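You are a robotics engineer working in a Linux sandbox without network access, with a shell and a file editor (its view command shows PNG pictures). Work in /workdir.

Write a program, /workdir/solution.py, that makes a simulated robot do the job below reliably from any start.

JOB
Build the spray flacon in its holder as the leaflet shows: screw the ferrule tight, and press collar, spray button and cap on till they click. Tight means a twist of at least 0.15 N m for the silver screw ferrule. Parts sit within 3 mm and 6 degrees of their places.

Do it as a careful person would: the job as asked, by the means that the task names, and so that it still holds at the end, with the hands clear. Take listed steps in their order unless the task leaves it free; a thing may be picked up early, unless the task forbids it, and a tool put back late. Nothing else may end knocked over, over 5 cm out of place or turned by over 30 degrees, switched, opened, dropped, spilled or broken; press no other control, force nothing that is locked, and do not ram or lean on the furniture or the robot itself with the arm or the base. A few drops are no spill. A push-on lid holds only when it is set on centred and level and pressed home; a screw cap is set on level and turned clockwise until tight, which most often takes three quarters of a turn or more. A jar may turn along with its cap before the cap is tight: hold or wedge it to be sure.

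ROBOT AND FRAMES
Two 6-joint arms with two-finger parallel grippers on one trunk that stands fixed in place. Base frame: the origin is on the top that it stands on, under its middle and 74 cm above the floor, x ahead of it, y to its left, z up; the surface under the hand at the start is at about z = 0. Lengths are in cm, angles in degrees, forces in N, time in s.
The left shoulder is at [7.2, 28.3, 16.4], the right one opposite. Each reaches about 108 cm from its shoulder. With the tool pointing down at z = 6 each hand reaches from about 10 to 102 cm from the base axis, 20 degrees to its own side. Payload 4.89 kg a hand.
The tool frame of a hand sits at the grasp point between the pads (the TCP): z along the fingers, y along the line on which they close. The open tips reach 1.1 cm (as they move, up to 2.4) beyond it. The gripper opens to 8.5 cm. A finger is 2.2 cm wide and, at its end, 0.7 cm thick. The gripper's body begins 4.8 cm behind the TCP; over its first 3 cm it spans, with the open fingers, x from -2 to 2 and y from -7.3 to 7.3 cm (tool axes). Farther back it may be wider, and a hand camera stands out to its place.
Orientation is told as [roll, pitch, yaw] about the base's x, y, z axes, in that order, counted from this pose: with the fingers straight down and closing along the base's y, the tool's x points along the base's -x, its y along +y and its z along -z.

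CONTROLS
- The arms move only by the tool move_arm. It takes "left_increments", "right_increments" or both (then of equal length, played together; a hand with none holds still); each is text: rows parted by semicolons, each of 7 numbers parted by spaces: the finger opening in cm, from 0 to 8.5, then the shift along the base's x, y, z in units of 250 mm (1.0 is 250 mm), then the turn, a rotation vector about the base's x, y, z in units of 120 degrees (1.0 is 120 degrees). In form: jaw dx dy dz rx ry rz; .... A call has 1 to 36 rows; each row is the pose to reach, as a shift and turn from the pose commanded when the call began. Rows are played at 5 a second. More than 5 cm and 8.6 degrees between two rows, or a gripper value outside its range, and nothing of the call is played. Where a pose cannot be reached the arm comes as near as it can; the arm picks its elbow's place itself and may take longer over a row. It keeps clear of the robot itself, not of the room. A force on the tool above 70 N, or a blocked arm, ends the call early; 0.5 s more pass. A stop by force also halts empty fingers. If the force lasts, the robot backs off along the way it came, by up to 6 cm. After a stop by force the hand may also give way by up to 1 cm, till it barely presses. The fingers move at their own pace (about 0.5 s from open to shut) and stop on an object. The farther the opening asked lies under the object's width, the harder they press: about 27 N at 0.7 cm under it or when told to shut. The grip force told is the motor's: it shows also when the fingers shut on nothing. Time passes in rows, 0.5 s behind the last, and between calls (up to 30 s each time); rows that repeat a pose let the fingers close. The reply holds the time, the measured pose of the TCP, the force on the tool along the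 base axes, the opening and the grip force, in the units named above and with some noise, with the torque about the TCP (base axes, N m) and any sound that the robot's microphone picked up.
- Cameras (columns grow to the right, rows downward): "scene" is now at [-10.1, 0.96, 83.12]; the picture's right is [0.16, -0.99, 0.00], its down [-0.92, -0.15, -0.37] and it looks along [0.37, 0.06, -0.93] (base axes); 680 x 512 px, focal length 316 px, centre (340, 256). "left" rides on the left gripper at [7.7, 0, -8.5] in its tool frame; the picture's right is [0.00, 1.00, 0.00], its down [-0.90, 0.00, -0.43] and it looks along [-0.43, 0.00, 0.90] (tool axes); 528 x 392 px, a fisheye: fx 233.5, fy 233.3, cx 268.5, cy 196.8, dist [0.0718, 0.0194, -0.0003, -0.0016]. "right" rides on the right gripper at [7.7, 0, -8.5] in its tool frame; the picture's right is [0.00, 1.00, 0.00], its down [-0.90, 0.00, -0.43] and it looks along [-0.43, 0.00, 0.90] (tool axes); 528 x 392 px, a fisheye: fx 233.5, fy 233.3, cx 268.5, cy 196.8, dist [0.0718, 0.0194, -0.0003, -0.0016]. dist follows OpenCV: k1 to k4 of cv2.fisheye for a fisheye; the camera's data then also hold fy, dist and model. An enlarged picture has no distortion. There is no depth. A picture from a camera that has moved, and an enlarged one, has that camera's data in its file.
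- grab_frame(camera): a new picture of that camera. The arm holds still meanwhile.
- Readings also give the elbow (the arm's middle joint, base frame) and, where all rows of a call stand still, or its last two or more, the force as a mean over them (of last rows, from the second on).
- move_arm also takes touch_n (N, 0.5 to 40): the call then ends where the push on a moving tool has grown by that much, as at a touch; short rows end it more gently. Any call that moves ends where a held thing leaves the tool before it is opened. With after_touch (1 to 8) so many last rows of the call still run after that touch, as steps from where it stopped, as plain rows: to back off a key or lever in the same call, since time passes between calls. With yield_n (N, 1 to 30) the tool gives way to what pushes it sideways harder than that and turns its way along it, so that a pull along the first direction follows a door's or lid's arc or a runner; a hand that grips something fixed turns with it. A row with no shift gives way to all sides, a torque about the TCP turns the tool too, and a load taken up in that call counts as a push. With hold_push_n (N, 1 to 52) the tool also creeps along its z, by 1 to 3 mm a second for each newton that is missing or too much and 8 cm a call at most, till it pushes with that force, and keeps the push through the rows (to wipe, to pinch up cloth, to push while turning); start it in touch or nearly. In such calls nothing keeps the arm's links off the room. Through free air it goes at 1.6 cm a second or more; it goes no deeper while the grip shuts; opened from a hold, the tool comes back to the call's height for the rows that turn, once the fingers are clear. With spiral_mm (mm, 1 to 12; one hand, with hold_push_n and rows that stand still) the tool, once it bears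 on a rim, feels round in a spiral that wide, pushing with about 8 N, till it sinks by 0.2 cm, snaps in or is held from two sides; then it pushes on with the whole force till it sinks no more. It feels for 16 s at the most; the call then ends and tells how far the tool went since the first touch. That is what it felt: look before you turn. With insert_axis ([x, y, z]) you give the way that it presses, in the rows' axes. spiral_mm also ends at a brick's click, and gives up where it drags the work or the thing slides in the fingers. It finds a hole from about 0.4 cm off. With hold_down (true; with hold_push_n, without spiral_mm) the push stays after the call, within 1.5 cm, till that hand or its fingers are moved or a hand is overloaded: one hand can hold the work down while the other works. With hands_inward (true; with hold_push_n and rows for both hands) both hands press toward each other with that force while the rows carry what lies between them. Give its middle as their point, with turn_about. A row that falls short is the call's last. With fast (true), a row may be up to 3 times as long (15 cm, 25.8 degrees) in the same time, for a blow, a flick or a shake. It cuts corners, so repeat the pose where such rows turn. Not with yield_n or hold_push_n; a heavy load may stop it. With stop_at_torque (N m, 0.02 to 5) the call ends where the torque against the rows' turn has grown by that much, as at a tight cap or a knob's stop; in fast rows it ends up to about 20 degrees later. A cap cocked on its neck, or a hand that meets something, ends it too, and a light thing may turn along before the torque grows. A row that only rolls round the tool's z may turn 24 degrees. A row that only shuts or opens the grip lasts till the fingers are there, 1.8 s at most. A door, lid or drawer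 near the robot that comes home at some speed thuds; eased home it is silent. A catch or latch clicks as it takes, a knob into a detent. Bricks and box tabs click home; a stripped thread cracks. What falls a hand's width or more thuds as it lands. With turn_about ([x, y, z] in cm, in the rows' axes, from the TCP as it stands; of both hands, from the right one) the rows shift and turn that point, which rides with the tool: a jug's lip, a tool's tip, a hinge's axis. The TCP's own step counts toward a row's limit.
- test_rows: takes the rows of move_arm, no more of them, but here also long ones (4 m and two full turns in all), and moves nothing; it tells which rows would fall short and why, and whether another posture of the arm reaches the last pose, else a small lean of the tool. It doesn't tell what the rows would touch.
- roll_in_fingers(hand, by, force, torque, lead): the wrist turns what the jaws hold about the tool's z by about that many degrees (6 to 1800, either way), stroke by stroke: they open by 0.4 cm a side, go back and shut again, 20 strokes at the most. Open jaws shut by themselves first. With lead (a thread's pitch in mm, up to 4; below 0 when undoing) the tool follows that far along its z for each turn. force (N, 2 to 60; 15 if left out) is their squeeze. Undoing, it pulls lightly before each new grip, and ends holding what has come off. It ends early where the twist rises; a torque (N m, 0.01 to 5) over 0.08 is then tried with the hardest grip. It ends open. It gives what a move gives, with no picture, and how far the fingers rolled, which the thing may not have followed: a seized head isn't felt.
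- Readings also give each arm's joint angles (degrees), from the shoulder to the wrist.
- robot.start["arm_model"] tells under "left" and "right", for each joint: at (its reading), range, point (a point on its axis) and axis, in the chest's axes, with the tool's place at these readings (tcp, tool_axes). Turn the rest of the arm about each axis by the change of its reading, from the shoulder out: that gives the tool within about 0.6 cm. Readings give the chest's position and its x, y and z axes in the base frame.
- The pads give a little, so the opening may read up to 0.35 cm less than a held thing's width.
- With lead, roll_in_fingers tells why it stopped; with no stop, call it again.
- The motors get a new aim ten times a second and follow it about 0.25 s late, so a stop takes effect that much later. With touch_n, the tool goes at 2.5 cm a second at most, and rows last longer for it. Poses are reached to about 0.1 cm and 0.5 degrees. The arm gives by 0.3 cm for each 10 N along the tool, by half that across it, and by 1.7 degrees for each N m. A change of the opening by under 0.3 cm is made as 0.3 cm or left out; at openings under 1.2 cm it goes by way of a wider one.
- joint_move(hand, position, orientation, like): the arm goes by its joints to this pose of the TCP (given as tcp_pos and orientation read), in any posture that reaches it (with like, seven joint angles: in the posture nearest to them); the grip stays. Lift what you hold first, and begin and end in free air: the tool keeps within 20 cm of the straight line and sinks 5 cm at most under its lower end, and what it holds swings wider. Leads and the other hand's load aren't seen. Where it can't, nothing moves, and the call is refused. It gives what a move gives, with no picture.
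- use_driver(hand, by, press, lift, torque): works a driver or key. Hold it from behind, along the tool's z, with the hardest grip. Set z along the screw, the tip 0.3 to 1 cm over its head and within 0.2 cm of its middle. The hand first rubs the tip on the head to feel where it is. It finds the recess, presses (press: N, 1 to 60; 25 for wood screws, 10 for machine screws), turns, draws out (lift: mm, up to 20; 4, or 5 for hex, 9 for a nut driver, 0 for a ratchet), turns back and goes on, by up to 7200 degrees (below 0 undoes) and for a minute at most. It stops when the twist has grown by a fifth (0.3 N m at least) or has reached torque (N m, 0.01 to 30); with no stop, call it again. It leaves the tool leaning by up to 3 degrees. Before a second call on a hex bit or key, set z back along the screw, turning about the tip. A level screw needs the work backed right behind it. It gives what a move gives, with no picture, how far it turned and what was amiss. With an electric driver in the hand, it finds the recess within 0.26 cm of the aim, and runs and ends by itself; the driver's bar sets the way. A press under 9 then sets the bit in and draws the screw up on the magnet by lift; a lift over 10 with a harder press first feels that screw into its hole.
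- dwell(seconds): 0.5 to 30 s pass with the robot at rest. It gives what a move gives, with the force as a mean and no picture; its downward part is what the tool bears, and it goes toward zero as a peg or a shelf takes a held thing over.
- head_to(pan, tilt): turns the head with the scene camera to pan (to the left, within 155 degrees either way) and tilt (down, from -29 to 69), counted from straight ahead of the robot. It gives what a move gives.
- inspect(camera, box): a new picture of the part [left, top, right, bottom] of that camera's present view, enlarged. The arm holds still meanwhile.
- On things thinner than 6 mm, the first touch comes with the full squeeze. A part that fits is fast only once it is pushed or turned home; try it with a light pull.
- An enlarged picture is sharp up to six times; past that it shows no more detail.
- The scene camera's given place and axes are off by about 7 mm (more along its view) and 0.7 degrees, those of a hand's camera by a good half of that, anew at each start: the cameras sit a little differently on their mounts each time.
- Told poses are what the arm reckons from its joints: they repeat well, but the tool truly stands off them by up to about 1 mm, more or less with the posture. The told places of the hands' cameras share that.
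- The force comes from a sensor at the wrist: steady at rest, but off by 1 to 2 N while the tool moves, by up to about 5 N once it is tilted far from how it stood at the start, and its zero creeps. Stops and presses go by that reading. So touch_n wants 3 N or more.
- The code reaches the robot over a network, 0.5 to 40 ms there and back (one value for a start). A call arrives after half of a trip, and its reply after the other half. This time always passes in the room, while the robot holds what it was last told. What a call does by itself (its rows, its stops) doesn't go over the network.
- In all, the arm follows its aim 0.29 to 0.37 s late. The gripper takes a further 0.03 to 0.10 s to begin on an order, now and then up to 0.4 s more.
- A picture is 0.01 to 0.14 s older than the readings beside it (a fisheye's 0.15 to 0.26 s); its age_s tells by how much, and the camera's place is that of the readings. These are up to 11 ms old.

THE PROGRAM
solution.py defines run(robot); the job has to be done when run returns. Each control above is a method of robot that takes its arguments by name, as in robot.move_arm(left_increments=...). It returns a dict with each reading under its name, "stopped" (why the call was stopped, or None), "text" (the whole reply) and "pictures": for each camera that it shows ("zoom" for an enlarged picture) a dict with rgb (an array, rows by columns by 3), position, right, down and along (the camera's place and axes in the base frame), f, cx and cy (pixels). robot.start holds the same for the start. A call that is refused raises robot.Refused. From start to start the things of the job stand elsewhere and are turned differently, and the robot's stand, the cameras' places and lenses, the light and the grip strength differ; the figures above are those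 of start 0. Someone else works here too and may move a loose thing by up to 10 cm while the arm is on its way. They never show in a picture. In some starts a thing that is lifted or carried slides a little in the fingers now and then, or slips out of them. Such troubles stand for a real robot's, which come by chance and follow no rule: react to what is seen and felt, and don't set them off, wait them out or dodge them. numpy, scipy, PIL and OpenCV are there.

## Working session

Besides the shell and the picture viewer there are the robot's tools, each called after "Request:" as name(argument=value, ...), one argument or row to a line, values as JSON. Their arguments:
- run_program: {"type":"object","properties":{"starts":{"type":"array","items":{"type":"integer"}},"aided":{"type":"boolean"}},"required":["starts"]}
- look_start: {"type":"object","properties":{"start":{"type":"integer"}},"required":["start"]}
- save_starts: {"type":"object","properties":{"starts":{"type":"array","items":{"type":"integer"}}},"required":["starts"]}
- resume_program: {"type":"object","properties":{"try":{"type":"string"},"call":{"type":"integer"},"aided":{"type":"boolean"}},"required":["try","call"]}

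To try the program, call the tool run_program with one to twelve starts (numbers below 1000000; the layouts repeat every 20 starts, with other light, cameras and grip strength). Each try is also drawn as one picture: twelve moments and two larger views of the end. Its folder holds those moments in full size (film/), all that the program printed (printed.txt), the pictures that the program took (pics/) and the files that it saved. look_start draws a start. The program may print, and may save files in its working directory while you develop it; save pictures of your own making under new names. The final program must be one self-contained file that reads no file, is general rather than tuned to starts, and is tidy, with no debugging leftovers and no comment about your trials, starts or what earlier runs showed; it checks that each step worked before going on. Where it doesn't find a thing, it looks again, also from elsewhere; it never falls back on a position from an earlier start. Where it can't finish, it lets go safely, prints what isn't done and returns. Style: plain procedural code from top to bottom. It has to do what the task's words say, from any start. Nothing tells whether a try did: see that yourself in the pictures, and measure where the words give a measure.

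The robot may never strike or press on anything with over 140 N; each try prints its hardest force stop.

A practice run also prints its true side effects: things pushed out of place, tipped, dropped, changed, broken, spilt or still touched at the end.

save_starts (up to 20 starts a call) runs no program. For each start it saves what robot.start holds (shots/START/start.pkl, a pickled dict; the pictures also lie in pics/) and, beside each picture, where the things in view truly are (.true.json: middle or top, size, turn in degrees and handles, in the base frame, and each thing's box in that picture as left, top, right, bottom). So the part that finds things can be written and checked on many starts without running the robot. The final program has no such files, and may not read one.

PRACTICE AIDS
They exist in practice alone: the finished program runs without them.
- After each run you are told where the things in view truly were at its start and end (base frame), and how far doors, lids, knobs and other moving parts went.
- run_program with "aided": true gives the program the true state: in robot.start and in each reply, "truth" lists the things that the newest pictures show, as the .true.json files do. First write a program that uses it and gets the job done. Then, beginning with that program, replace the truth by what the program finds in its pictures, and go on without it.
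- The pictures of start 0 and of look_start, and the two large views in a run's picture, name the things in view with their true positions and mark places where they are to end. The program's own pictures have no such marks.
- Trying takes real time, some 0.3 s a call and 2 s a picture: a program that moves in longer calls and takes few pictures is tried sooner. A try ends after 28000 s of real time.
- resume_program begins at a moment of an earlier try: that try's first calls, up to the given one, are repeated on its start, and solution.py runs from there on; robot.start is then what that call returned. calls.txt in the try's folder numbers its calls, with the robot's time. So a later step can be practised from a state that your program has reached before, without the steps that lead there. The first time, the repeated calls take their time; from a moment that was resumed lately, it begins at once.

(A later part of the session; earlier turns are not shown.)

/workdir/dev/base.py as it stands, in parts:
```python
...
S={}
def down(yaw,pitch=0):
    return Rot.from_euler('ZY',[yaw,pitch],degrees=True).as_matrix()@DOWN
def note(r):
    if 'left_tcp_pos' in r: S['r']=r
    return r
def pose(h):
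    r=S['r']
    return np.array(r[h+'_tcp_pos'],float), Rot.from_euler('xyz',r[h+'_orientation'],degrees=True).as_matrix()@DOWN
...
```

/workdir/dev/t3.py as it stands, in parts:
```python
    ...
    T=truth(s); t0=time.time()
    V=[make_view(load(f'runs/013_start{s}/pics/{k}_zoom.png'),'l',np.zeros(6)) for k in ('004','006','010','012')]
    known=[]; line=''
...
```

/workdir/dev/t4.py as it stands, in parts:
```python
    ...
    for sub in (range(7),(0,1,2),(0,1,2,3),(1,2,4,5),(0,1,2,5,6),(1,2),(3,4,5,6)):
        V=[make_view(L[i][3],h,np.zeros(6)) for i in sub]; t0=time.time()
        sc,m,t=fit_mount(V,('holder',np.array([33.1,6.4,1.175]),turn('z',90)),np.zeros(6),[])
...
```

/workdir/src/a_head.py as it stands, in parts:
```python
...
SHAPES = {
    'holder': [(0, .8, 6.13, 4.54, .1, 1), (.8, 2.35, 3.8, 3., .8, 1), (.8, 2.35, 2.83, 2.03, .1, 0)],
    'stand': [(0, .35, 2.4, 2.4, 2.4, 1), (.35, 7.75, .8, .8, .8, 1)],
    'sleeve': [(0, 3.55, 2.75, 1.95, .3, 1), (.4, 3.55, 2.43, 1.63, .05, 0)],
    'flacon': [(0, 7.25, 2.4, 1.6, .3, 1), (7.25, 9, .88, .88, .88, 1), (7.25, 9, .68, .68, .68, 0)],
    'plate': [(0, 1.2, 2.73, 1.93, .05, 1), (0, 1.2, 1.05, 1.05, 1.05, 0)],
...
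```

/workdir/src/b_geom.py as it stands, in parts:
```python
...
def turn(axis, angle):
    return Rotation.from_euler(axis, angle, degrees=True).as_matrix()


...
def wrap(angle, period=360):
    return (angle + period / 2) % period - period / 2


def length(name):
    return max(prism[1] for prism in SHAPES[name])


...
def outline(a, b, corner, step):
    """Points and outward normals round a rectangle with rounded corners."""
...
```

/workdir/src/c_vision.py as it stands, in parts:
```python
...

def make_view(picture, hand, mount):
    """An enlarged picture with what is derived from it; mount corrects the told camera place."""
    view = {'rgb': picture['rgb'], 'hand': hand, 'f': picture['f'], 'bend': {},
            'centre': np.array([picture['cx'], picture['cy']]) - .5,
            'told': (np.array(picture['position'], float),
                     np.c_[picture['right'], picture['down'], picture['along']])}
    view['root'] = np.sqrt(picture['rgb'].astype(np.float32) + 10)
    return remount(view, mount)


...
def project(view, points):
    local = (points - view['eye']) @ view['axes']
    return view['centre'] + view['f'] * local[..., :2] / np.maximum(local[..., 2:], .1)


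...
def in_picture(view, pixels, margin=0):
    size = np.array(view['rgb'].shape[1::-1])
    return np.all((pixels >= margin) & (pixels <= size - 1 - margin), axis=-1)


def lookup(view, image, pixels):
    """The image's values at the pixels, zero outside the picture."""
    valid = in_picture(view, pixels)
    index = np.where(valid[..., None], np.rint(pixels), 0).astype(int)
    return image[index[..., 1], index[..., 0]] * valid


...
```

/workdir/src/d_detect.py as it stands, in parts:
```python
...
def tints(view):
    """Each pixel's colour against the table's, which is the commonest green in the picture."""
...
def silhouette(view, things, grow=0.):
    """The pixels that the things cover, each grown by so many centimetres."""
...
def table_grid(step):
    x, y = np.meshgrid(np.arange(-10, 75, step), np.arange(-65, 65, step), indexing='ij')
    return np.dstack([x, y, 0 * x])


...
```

View /workdir/pics/m.png

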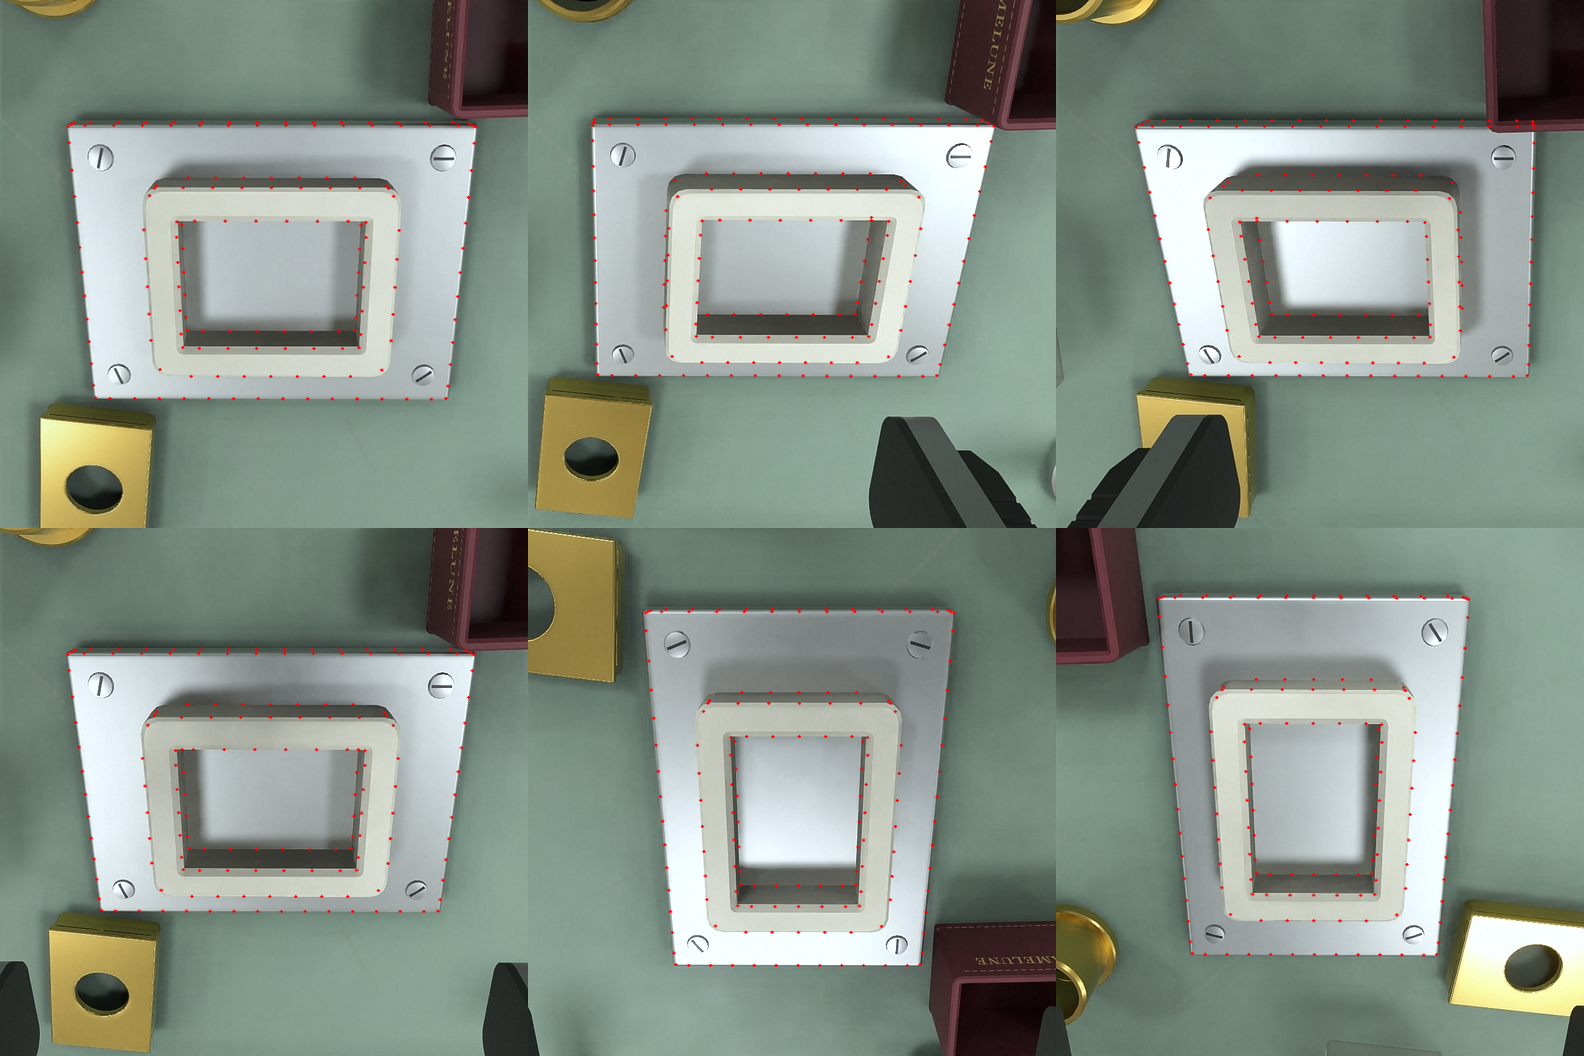

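```bash
cd /workdir && cat dev/e5.py dev/e6.py | head -70; cat dev/base.py > solution.py; cat >> solution.py <<'E'
def test(h,way):
    p0,R0=pose(h)
    rows='; '.join(' '.join('%.5f'%v for v in [8.5,*((np.array(p)-p0)/25),*(Rot.from_matrix(down(*a)@R0.T).as_rotvec(degrees=True)/120)]) for p,a in way)
    t=time.time(); r=S['robot'].test_rows(**{h+'_increments':rows})
    print(h,way[-1],{k:v for k,v in r.items() if k not in('pictures',)},round(time.time()-t,2))
def run(robot):
    S['robot']=robot; note(robot.start)
    test('right',[((40,-18,30),(0,)),((30,0,5),(40,))])
    test('right',[((40,-18,30),(0,)),((11,26,30),(0,)),((11,26,3),(0,))])
    test('right',[((40,-18,30),(0,)),((6,-9,30),(0,)),((6,-9,3),(0,))])
    test('right',[((40,-18,30),(0,)),((40,-18,30),(100,)),((40,-18,30),(200,))])
    test('right',[((40,-18,30),(0,)),((120,-18,30),(0,))])
    test('left',[((40,18,30),(0,)),((4.2,9.9,30),(90,)),((4.2,9.9,3),(90,))])
E
```

```text
def press(zend,F):
    p=S['cmd'+h][0]
    for f in F:
        r=go(h,[p[0],p[1],zend],step=.15,touch_n=f)
        r=note(S['robot'].dwell(seconds=.5)); print('   rest',r[h+'_tcp_pos'],r[h+'_wrist_force'],extra(r))
def run(robot):
    S['robot']=robot; note(robot.start); note(robot.dwell(seconds=.5))
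    H[:]=[33.0,6.36]
    S['jaw'+h]=3.9
    for k in range(3):
        go(h,[33,6.36,14],down(30)); go(h,[33,6.36,14],down(180)); go(h,[33,6.36,12.6]); go(h,[33,6.36,12.6],jaw=0,hold=4)
        for yaw in range(150,-121,-30):
            r=go(h,S['cmd'+h][0],down(yaw),hold_push_n=4,stop_at_torque=.2,astep=4)
            if r['stopped']: break
        r2=note(S['robot'].dwell(seconds=.5)); print('   rest',r2[h+'_tcp_pos'],r2[h+'_orientation'],r2[h+'_wrist_force'],r2[h+'_torque'])
        if r['stopped']: break
        go(h,S['cmd'+h][0],jaw=3.9,hold=3)
    watch(10)
    release(2.4,11,2.5,10)
    print('COLLAR'); z=pick([23.73,.08],0,3.0,1.2,3,1.5)
    put(0,z+8.7,5,3.0,3,14,11)
    press(z+8.2,[10,20,30])
    release(3,11,2.8,10)
    print('BUTTON'); z=pick([15.46,5.84],0,1.4,.45,2,1)
    put(0,z+12,2,1.4,2,14,12)
    press(z+11.4,[10,20,30])
    release(1.4,12,2.5,11)
    pickle.dump(S['log'],open('log.pkl','wb'))
def rest():
    r=note(S['robot'].dwell(seconds=.5)); print('   rest',r[h+'_tcp_pos'],r[h+'_orientation'],r[h+'_wrist_force'],r[h+'_torque'],r[h+'_grip_width'],extra(r))
def tr(n):
    r=note(S['robot'].grab_frame(camera=h)); print([t for t in r['truth'] if n in t['name']])
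def run(robot):
    S['robot']=robot; note(robot.start); note(robot.dwell(seconds=.5))
    H[:]=[33.0,6.36]
    S['jaw'+h]=3.9
    go(h,[33,6.36,12.6],down(-120)); go(h,[33,6.36,12.6],down(30),astep=23); go(h,[33,6.36,12.6],down(180),astep=23); go(h,[33,6.36,12.6],jaw=0,hold=2)
    go(h,[33,6.36,12.6],down(30),astep=15,hold_push_n=4,stop_at_torque=.15);go(h,S['cmd'+h][0],down(-120),astep=23,stop_at_torque=.15); tr('ferrule')
    go(h,S['cmd'+h][0],jaw=3.9,hold=2)
    go(h,[33,6.36,12.4]); go(h,[33,6.36,12.4],down(30),astep=23); go(h,[33,6.36,12.4],down(180),astep=23); go(h,[33,6.36,12.4],jaw=0,hold=2)
    go(h,[33,6.36,12.32],down(66),astep=8,stop_at_torque=.1); tr('ferrule')
    for yaw in range(62,20,-4):
        go(h,[33,6.36,12.3],down(yaw),hold=3)
        if yaw in (50,38,22): tr('ferrule')
        if S['r'][h+'_torque'][2]>.3: break
    rest();rest(); tr('ferrule')
    go(h,S['cmd'+h][0],jaw=3.9,hold=2); tr('ferrule')
    r=note(robot.roll_in_fingers(hand=h,by=90,force=27,torque=.25,lead=2.5)); print(r['text']); tr('ferrule')
    S['cmd'+h]=None
    go(h,pose(h)[0]+[0,0,6])
    print('COLLAR'); z=pick([23.73,.08],0,3.0,1.2,3,1.5)
    fly(h,[33,6.36,z+13],down(0)); go(h,[33,6.36,z+8],touch_n=6,step=.4)
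    for f in (18,22,26,30):
        r=go(h,S['cmd'+h][0],hold_push_n=f,hold=5)
        if 'heard' in r['text']: break
    rest(); release(3,11,2.8,10)
    print('CAP'); watch_out()
    a=np.array([np.cos(np.radians(245)),np.sin(np.radians(245)),0]); c=np.array([37,-20.95,1.95])
    R=down(65,-30); t=R[:,2]; print(t,a)
    S['jaw'+h]=6.5; p=c+.5*a-t*1.2
    fly(h,p-t*6,R); go(h,p,touch_n=5); go(h,p,jaw=0,hold=3); go(h,p+[0,0,6]); zoom(h,c+[0,0,6],4)
    R2=down(-100,60); go(h,[35,-22,12],down(-20,15)); go(h,[35,-22,12],R2); print(S['r']['right_joint angles']); zoom(h,np.array([35,-22,12])+R2[:,2]*1.2,4); robot.grab_frame(camera='scene')
    go(h,[35,-22,6]); go(h,[35,-22,2],touch_n=4,step=.3); p=S['cmd'+h][0]; go(h,p,jaw=7,hold=3); go(h,p-R2[:,2]*6+[0,0,3]); tr('cap')
    c=np.array([35,-22,0])+R2[:,2]*1.2; go(h,[c[0],c[1],12],down(-100)); zoom(h,[c[0],c[1],4],3.5); tr('cap')
    t=[t for t in S['r']['truth'] if 'cap' in t['name']][0]
    z=pick([t['centre'][0],t['centre'][1]-.15],-90,3.9,2.8,4,3)
    fly(h,[33,6.36,z+15],down(0)); watch_in(); watch(14,6); go(h,[33,6.36,z+8],touch_n=5,step=.4)
    for f in (10,14,18,22,26,30):
        r=go(h,S['cmd'+h][0],hold_push_n=f,hold=5)
        if 'heard' in r['text']: break
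```

Request:
run_program(
  starts=[0],
  aided=true,
)

```text
start 0: the program ran to its end; ended at 0 s after 6 calls; force stops 0; side effects: none; picture: runs/014_start0/film.png
truly, at the start (base frame, cm): leather sleeve middle [25.2, 13.1, 1.8], turned -178.0 degrees; square flacon middle [35.7, -6.0, 4.5], turned -8.0 degrees; gold shoulder plate middle [41.0, 0.1, 0.6], turned 173.0 degrees; blue neck insert middle [27.6, 18.5, 0.8], turned 151.0 degrees; dip tube pump middle [42.0, 20.5, 5.8], turned -90.0 degrees; silver screw ferrule middle [23.6, -8.2, 1.3], turned -94.0 degrees; gold collar middle [23.8, 0.2, 1.6], turned -23.0 degrees; black spray button middle [15.5, 6.0, 0.7], turned -8.0 degrees; walnut cap middle [37.0, -20.8, 1.9], turned 65.0 degrees; flacon leaflet middle [56.2, 7.8, 13.3], turned -90.0 degrees; red hose coupling middle [37.9, 48.5, 0.8], turned -90.0 degrees
truly, at the end (base frame, cm): leather sleeve middle [25.2, 13.1, 1.8], turned -178.0 degrees; square flacon middle [35.7, -6.0, 4.5], turned -8.0 degrees; gold shoulder plate middle [41.0, 0.1, 0.6], turned 173.0 degrees; blue neck insert middle [27.6, 18.5, 0.8], turned 151.0 degrees; dip tube pump middle [42.0, 20.5, 5.8], turned -90.0 degrees; silver screw ferrule middle [23.6, -8.2, 1.3], turned -94.0 degrees; gold collar middle [23.8, 0.2, 1.6], turned -23.0 degrees; black spray button middle [15.5, 6.0, 0.7], turned -8.0 degrees; walnut cap middle [37.0, -20.8, 1.9], turned 65.0 degrees; flacon leaflet middle [56.2, 7.8, 13.3], turned -90.0 degrees; red hose coupling middle [37.9, 48.5, 0.8], turned -90.0 degrees
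5.8], 'size': [1.8, 1.8, 10.3], 'yaw': -90.0, 'tilt': 0, 'foot_top_z': [0.6, 10.9]}, {'name': 'silver screw ferrule', 'centre': [23.6, -8.2, 1.3], 'size': [2.4, 2.4, 2.6], 'yaw': -94.0, 'tilt': 0, 'foot_top_z': [0.0, 2.6]}, {'name': 'gold collar', 'centre': [23.8, 0.2, 1.6], 'size': [3.6, 3.6, 3.1], 'yaw': -23.0, 'tilt': 0, 'foot_top_z': [0.0, 3.1]}, {'name': 'black spray button', 'centre': [15.5, 6.0, 0.7], 'size': [1.4, 1.4, 1.4], 'yaw': -8.0, 'tilt': 0, 'foot_top_z': [0.0, 1.4]}, {'name': 'walnut cap', 'centre': [37.0, -20.8, 1.9], 'size': [3.9, 3.9, 5.2], 'yaw': 65.0, 'tilt': 90, 'foot_top_z': [0.0, 3.9]}, {'name': 'flacon leaflet', 'centre': [56.2, 7.8, 13.3], 'size': [42.0, 19.3, 26.5], 'yaw': -90.0, 'tilt': 0, 'foot_top_z': [0.0, 26.5]}, {'name': 'red hose coupling', 'centre': [37.9, 48.5, 0.8], 'size': [1.5, 1.5, 5.2], 'yaw': -90.0, 'tilt': 90, 'foot_top_z': [0.0, 1.5]}]} 0.26
left ((4.2, 9.9, 3), (90,)) {'stopped': None, 'text': 'every row is in reach', 'every row is in reach': '', 'truth': [{'name': 'leather sleeve', 'centre': [25.2, 13.1, 1.8], 'size': [5.5, 3.9, 3.6], 'yaw': -178.0, 'tilt': 0, 'foot_top_z': [0.0, 3.6]}, {'name': 'square flacon', 'centre': [35.7, -6.0, 4.5], 'size': [4.8, 3.2, 9.0], 'yaw': -8.0, 'tilt': 0, 'foot_top_z': [0.0, 9.0]}, {'name': 'gold shoulder plate', 'centre': [41.0, 0.1, 0.6], 'size': [5.5, 3.9, 1.2], 'yaw': 173.0, 'tilt': 0, 'foot_top_z': [0.0, 1.2]}, {'name': 'blue neck insert', 'centre': [27.6, 18.5, 0.8], 'size': [1.8, 1.8, 1.5], 'yaw': 151.0, 'tilt': 0, 'foot_top_z': [0.0, 1.5]}, {'name': 'dip tube pump', 'centre': [42.0, 20.5, 5.8], 'size': [1.8, 1.8, 10.3], 'yaw': -90.0, 'tilt': 0, 'foot_top_z': [0.6, 10.9]}, {'name': 'silver screw ferrule', 'centre': [23.6, -8.2, 1.3], 'size': [2.4, 2.4, 2.6], 'yaw': -94.0, 'tilt': 0, 'foot_top_z':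 [0.0, 2.6]}, {'name': 'gold collar', 'centre': [23.8, 0.2, 1.6], 'size': [3.6, 3.6, 3.1], 'yaw': -23.0, 'tilt': 0, 'foot_top_z': [0.0, 3.1]}, {'name': 'black spray button', 'centre': [15.5, 6.0, 0.7], 'size': [1.4, 1.4, 1.4], 'yaw': -8.0, 'tilt': 0, 'foot_top_z': [0.0, 1.4]}, {'name': 'walnut cap', 'centre': [37.0, -20.8, 1.9], 'size': [3.9, 3.9, 5.2], 'yaw': 65.0, 'tilt': 90, 'foot_top_z': [0.0, 3.9]}, {'name': 'flacon leaflet', 'centre': [56.2, 7.8, 13.3], 'size': [42.0, 19.3, 26.5], 'yaw': -90.0, 'tilt': 0, 'foot_top_z': [0.0, 26.5]}, {'name': 'red hose coupling', 'centre': [37.9, 48.5, 0.8], 'size': [1.5, 1.5, 5.2], 'yaw': -90.0, 'tilt': 90, 'foot_top_z': [0.0, 1.5]}]} 0.18
```

```bash
cd /workdir && sed "s/'truth'.*//" runs/014_start0/printed.txt | cut -c1-700; head -c 1500 runs/014_start0/calls.txt
```

```text
right ((30, 0, 5), (40,)) {'stopped': None, 'text': 'every row is in reach', 'every row is in reach': '', 
right ((11, 26, 3), (0,)) {'stopped': None, 'text': 'right hand would fall short: row 2, 3 (row 2: the arm would meet the other arm; short by 13.0 cm and 0.0 degrees; no clear posture reaches the last pose from here)', 'right hand would fall short': 'row 2, 3 (row 2: the arm would meet the other arm; short by 13.0 cm and 0.0 degrees; no clear posture reaches the last pose from here)', 
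right ((6, -9, 3), (0,)) {'stopped': None, 'text': 'every row is in reach', 'every row is in reach': '', 
right ((40, -18, 30), (200,)) {'stopped': None, 'text': 'every row is in reach', 'every row is in reach': '', 
right ((120, -18, 30), (0,)) {'stopped': None, 'text': 'right hand would fall short: row 2 (row 2: joint 3 at its end (1 is at the shoulder); short by 34.0 cm and 0.0 degrees; no clear posture reaches the last pose from here)', 'right hand would fall short': 'row 2 (row 2: joint 3 at its end (1 is at the shoulder); short by 34.0 cm and 0.0 degrees; no clear posture reaches the last pose from here)', 
left ((4.2, 9.9, 3), (90,)) {'stopped': None, 'text': 'every row is in reach', 'every row is in reach': '', 
1 0.1 s test_rows
2 0.1 s test_rows
3 0.1 s test_rows
4 0.1 s test_rows
5 0.1 s test_rows
6 0.1 s test_rows
```

```bash
cd /workdir && cat >> src/a_head.py <<'E'

# The leaflet's order, with each part's seat (height of its foot) and the fingertips' height on it.
ORDER = ['sleeve', 'flacon', 'plate', 'insert', 'pump', 'ferrule', 'collar', 'button', 'cap']
SEATS = {'sleeve': .8, 'flacon': 1.2, 'plate': 7.5, 'insert': 9.3, 'pump': 2.6, 'ferrule': 9.1,
         'collar': 8.7, 'button': 12.2, 'cap': 9.1}
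TIPS = {'sleeve': 1.9, 'flacon': 4.5, 'plate': .25, 'insert': .85, 'pump': 8.15, 'ferrule': .9,
        'collar': .5, 'button': .45, 'cap': 2.6}
CLICKING = ('collar', 'button', 'cap')
PUMP_FOOT = .6
THREAD_LENGTH = .45
TIGHT = .22

DOWN = np.diag([-1., 1., -1.])
SIDE = {'right': 1, 'left': -1}
PARKED = {'right': (36, -46, 36, 0, 0), 'left': (36, 46, 36, 0, 0)}
SURVEY = [(46, -18), (28, -18), (28, 18), (46, 18)]
WIDER_SURVEY = [(54, 30), (36, 34), (22, 24), (20, 0), (38, 0), (56, 0), (54, -30), (36, -36), (22, -24)]

STATE = {}    # the robot, its last reply, the working hand and what that holds
ARMS = {}     # for each hand: its aim, its camera and the holder as it sees it
THINGS = {}   # name: (name, middle, rotation) of everything whose place is known
E
cat > src/e_motion.py <<'E'


# ---------------------------------------------------------------- moving
# A pose is (x, y, z, yaw, pitch) of the working hand; pitch 0 points the fingers straight down.

def arm():
    return ARMS[STATE['hand']]


def reading(name):
    return np.array(STATE['reply'][STATE['hand'] + '_' + name], float)


def frame(pose):
    return np.array(pose[:3], float), turn('ZY', pose[3:]) @ DOWN


def measured():
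    return reading('tcp_pos'), turn('xyz', reading('orientation')) @ DOWN


def raised(pose, by):
    return np.add(pose, [0, 0, by, 0, 0])


def at_height(pose, z):
    return raised(pose, z - pose[2])


def adopt_measured_pose():
    joints = reading('joint angles')
    roughly = SIDE[STATE['hand']] * (joints[0] - joints[6])
    _, pitch, yaw = reading('orientation')
    arm()['pose'] = np.r_[reading('tcp_pos'), roughly + wrap(yaw - roughly), pitch]
    arm()['aim'] = measured()


def waypoints(path, step, swing):
    poses = [arm()['pose']]
    for goal in path:
        change = goal - poses[-1]
        count = int(np.ceil(max(np.linalg.norm(change[:3]) / step, np.linalg.norm(change[3:]) / swing) - 1e-6))
        poses += [poses[-1] + change * (k + 1) / count for k in range(count)]
    return poses[1:]


def increments(poses):
    position, rotation = arm()['aim']
    rows = []
    for goal, turned in map(frame, poses):
        twist = Rotation.from_matrix(turned @ rotation.T).as_rotvec(degrees=True)
        rows.append(' '.join('%.5f' % v for v in (arm()['jaw'], *(goal - position) / 25, *twist / 120)))
    return {STATE['hand'] + '_increments': '; '.join(rows)}


def reachable(path):
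    poses = waypoints(path, 12, 30) or [arm()['pose']]
    return 'fall short' not in STATE['robot'].test_rows(**increments(poses[-36:]))['text']


def move(path=(), jaw=None, hold=0, step=4.5, swing=8., **options):
    """Moves the working hand through the poses; True if it got to the last one unhindered."""
    if jaw is not None:
        arm()['jaw'] = float(np.clip(jaw, 0, 8.5))
    poses = waypoints(path, step, swing)
    poses += (poses[-1:] or [arm()['pose']]) * hold
    for first in range(0, len(poses), 36):
        chunk, before = poses[first:first + 36], arm()['pose']
        reply = STATE['reply'] = STATE['robot'].move_arm(**increments(chunk), **options)
        STATE['clicked'] |= 'heard: snap' in reply['text'] or 'heard: click' in reply['text']
        arm()['pose'], arm()['aim'] = chunk[-1], frame(chunk[-1])
        (position, rotation), (goal, turned) = measured(), arm()['aim']
        astray = np.linalg.norm(position - goal) > .25 or abs(rotation - turned).max() > .03
        if reply['stopped'] or astray:
            adopt_measured_pose()
            if 'touch_n' in options and np.allclose(np.delete(chunk[-1] - before, 2), 0):
                arm()['pose'] = at_height(before, position[2])
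                arm()['aim'] = frame(arm()['pose'])
            return False
    return True


def rest():
    STATE['reply'] = STATE['robot'].dwell(seconds=.5)


def look(point, half):
    """An enlarged picture round a point, so many pixels of the camera's own picture to each side."""
    position, rotation = measured()
    offset, axes, lens = arm()['camera']
    x, y, z = ((point - position) @ rotation - offset) @ axes
    aside = np.hypot(x, y) + 1e-6
    pixel = [lens['cx'], lens['cy']] + lens['f'] * np.arctan2(aside, z) * np.array([x, y]) / aside
    corner = np.clip(pixel - half, 0, np.array(lens['rgb'].shape[1::-1]) - 2 * half)
    box = [int(v) for v in (*corner, *corner + 2 * half)]
    picture = STATE['robot'].inspect(camera=STATE['hand'], box=box)['pictures']['zoom']
    return make_view(picture, arm()['mount'])


def tip_reach(width):
    """How far the fingertips stand out beyond the tool's point at an opening."""
    return np.sqrt(5.715 ** 2 - (width / 2 - .6) ** 2) - 3.315


def fingers():
    """The two fingers as things, for what they hide."""
    position, rotation = measured()
    width = float(reading('grip_width'))
    return [('finger', position + rotation @ [0, side * (width / 2 + .4), tip_reach(width) - 2], rotation)
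            for side in (-1, 1)]


# ---------------------------------------------------------------- keeping clear

def heading(hand, point):
    """The direction in which the arm stretches when its wrist is over a point."""
    x, y = np.subtract(point[:2], ARMS[hand]['base'])
    return np.degrees(np.arctan2(y, x) - SIDE[hand] * np.arcsin(min(1, 13.3 / np.hypot(x, y))))


def within_wrist(hand, point, yaw):
    """The yaw, give or take whole turns, that the wrist can reach over a point, or None."""
    offset = wrap(yaw - heading(hand, point))
    return heading(hand, point) + offset if abs(offset) < 166 else None


def hand_balls(hand, pose, jaw):
    """Balls (x, y, z, radius) that cover fingers, gripper, camera, wrist and the forearm's end."""
    tip, y = tip_reach(jaw), jaw / 2
    half = [(x, y + out, tip - back, r) for x in (-.65, .65)
            for out, back, r in ((.4, .45, .45), (.55, 1.5, .6), (.7, 2.6, .7), (1.2, 3.8, .9), (2.2, 5, 1.1))]
    half += [(0, 5.6, -6.5, 1.3), (0, 5.2, -8.5, 1.3), (0, 2.8, -6.6, 1.9)]
    balls = np.array(half + [(x, -y, z, r) for x, y, z, r in half]
                     + [(0, 0, z, 4) for z in (-10.5, -14, -18)] + [(7.7, 0, -9.5, 2.3), (5, 0, -12, 2)])
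    position, rotation = frame(pose)
    balls[:, :3] = balls[:, :3] @ rotation.T + position
    wrist = position - 24.2 * rotation[:, 2]
    forward, leftward, _ = turn('z', heading(hand, wrist)).T
    link = np.cross(rotation[:, 2], leftward)
    knuckle = wrist - 10 * link / np.linalg.norm(link)
    forearm = knuckle - 13.3 * SIDE[hand] * leftward
    links = [wrist, knuckle, (knuckle + forearm) / 2, forearm, forearm - 8 * forward + [0, 0, 2]]
    return np.vstack([balls, np.c_[links, np.full(len(links), 5.)]])


def surface(thing):
    name, middle, rotation = thing
    rings = [np.c_[xy, np.full(len(xy), z - length(name) / 2)]
             for low, high, a, b, corner, solid in SHAPES[name] if solid
             for xy in [outline(a, b, corner, .6)[0]] for z in np.linspace(low, high, int(high - low) + 2)]
    return np.vstack(rings) @ rotation.T + middle


def obstacles(leave_out=None):
    """Columns (x, y, height) of the known things, and of the clutter with sloping and upright sides."""
    known = [surface(thing) for name, thing in THINGS.items() if name != leave_out]
    return [np.vstack(known), *STATE['clutter']]


def gap(balls, columns):
    """The least distance between the balls and the columns."""
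    near = columns[np.all((columns[:, :2] > balls[:, :2].min(0) - 8) & (columns[:, :2] < balls[:, :2].max(0) + 8), 1)]
    if not len(near):
        return 8
    apart = balls[:, None, :3] - near
    apart[..., 2] = np.maximum(apart[..., 2], 0)
    return (np.linalg.norm(apart, axis=2) - balls[:, 3:]).min()


def crowding(balls, columns):
    """Zero with room all round, and growing as the balls come near or into things."""
    return sum(weight * max(0, 1.2 - gap(balls, c)) for weight, c in zip((3, 1.5, .3), columns))


def map_clutter(views):
    """Marks whatever is neither bare table nor a known thing, as high as the pictures allow."""
    grid = table_grid(1.)
    heights = np.full(grid.shape[:2], 27.)
    pictured = np.zeros(grid.shape[:2], bool)
    for view in views:
        tints(view)
        free = cv2.medianBlur((view['table'] | silhouette(view, THINGS.values(), .4)).astype(np.uint8), 5)
        pictured |= in_picture(view, project(view, grid))
        for z in range(0, 27, 2):
            heights = np.where(lookup(view, free, project(view, grid + [0, 0, z])), np.minimum(heights, z), heights)
    heights *= pictured
    sloping = np.minimum(heights, 2.8 * distance_transform_edt(heights > 0))
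    STATE['clutter'] = [np.c_[grid[heights > 0][:, :2], h[heights > 0]] for h in (sloping, heights)]


def carried(pose):
    """The held part where it is when the hand is at a pose."""
    name, middle, rotation = STATE['held']
    position, turned = frame(pose)
    return name, position + turned @ middle, turned @ rotation


def route(goal):
    """The lowest path up, across and down to a pose that clears everything."""
    start, held = arm()['pose'], STATE['held']
    columns = obstacles()
    for height in np.arange(max(start[2], goal[2]), 33, 3):
        clear = True
        for share in np.linspace(0, 1, int(np.linalg.norm((goal - start) * [1, 1, 0, .15, .3]) / 3) + 2):
            pose = at_height(start + (goal - start) * share, height)
            balls = hand_balls(STATE['hand'], pose, arm()['jaw'])
            if held:
                load = surface(carried(pose))
                balls = np.vstack([balls, np.c_[load, np.zeros(len(load))][::4]])
            clear = clear and gap(balls, columns[0]) > 1.4 and gap(balls, columns[1]) > 1.4
        if clear:
            break
    else:
        height = max(start[2], goal[2], 33)
    return [at_height(start, height), at_height(goal, height), goal]


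def travel(goal, jaw=None):
    """Goes to a pose through free air and comes to rest there."""
    goal = np.array(goal, float)
    if jaw is not None:
        arm()['jaw'] = min(jaw, 8.5)
    path = route(goal)
    if move(path, hold=2):
        return True
    return not STATE['reply']['stopped'] and np.linalg.norm(arm()['pose'] - goal) < 3 and move([goal], hold=2)


def park():
    goal = np.array(PARKED[STATE['hand']], float)
    move([at_height(arm()['pose'], goal[2]), goal])


def switch_to(hand):
    if hand != STATE['hand']:
        park()
        THINGS['holder'] = ARMS[hand].get('holder', THINGS['holder'])
        STATE['hand'] = hand
E
sed -i "s/def make_view(picture, hand, mount):/def make_view(picture, mount):/; s/'rgb': picture\['rgb'\], 'hand': hand, /'rgb': picture['rgb'], /" src/c_vision.py
sed -i "s/^    'cap': \[(0, 5., 1.95.*/&\n    'finger': [(0, 4, 1.15, .45, .05, 1)],/" src/a_head.py
sed -i "s/,'l',np.zeros(6))/,np.zeros(6))/; s/\[3\],h,np.zeros/[3],np.zeros/" dev/t*.py
python - <<'E'
import pickle,cv2,numpy as np
L=pickle.load(open('/workdir/runs/010_start0/log.pkl','rb'))
L0=pickle.load(open('/workdir/runs/007_start0/log.pkl','rb'))
L=[l for l in L0+L if l[0]=='right']
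print(len(L))
ims=[cv2.resize(l[3]['rgb'],(300,300),interpolation=cv2.INTER_AREA) for l in L][:30]
ims+=[ims[0]*0]*(-len(ims)%6)
cv2.imwrite('/workdir/pics/m.png',np.vstack([np.hstack(ims[i:i+6]) for i in range(0,len(ims),6)])[...,::-1])
E
```

```text
23
```

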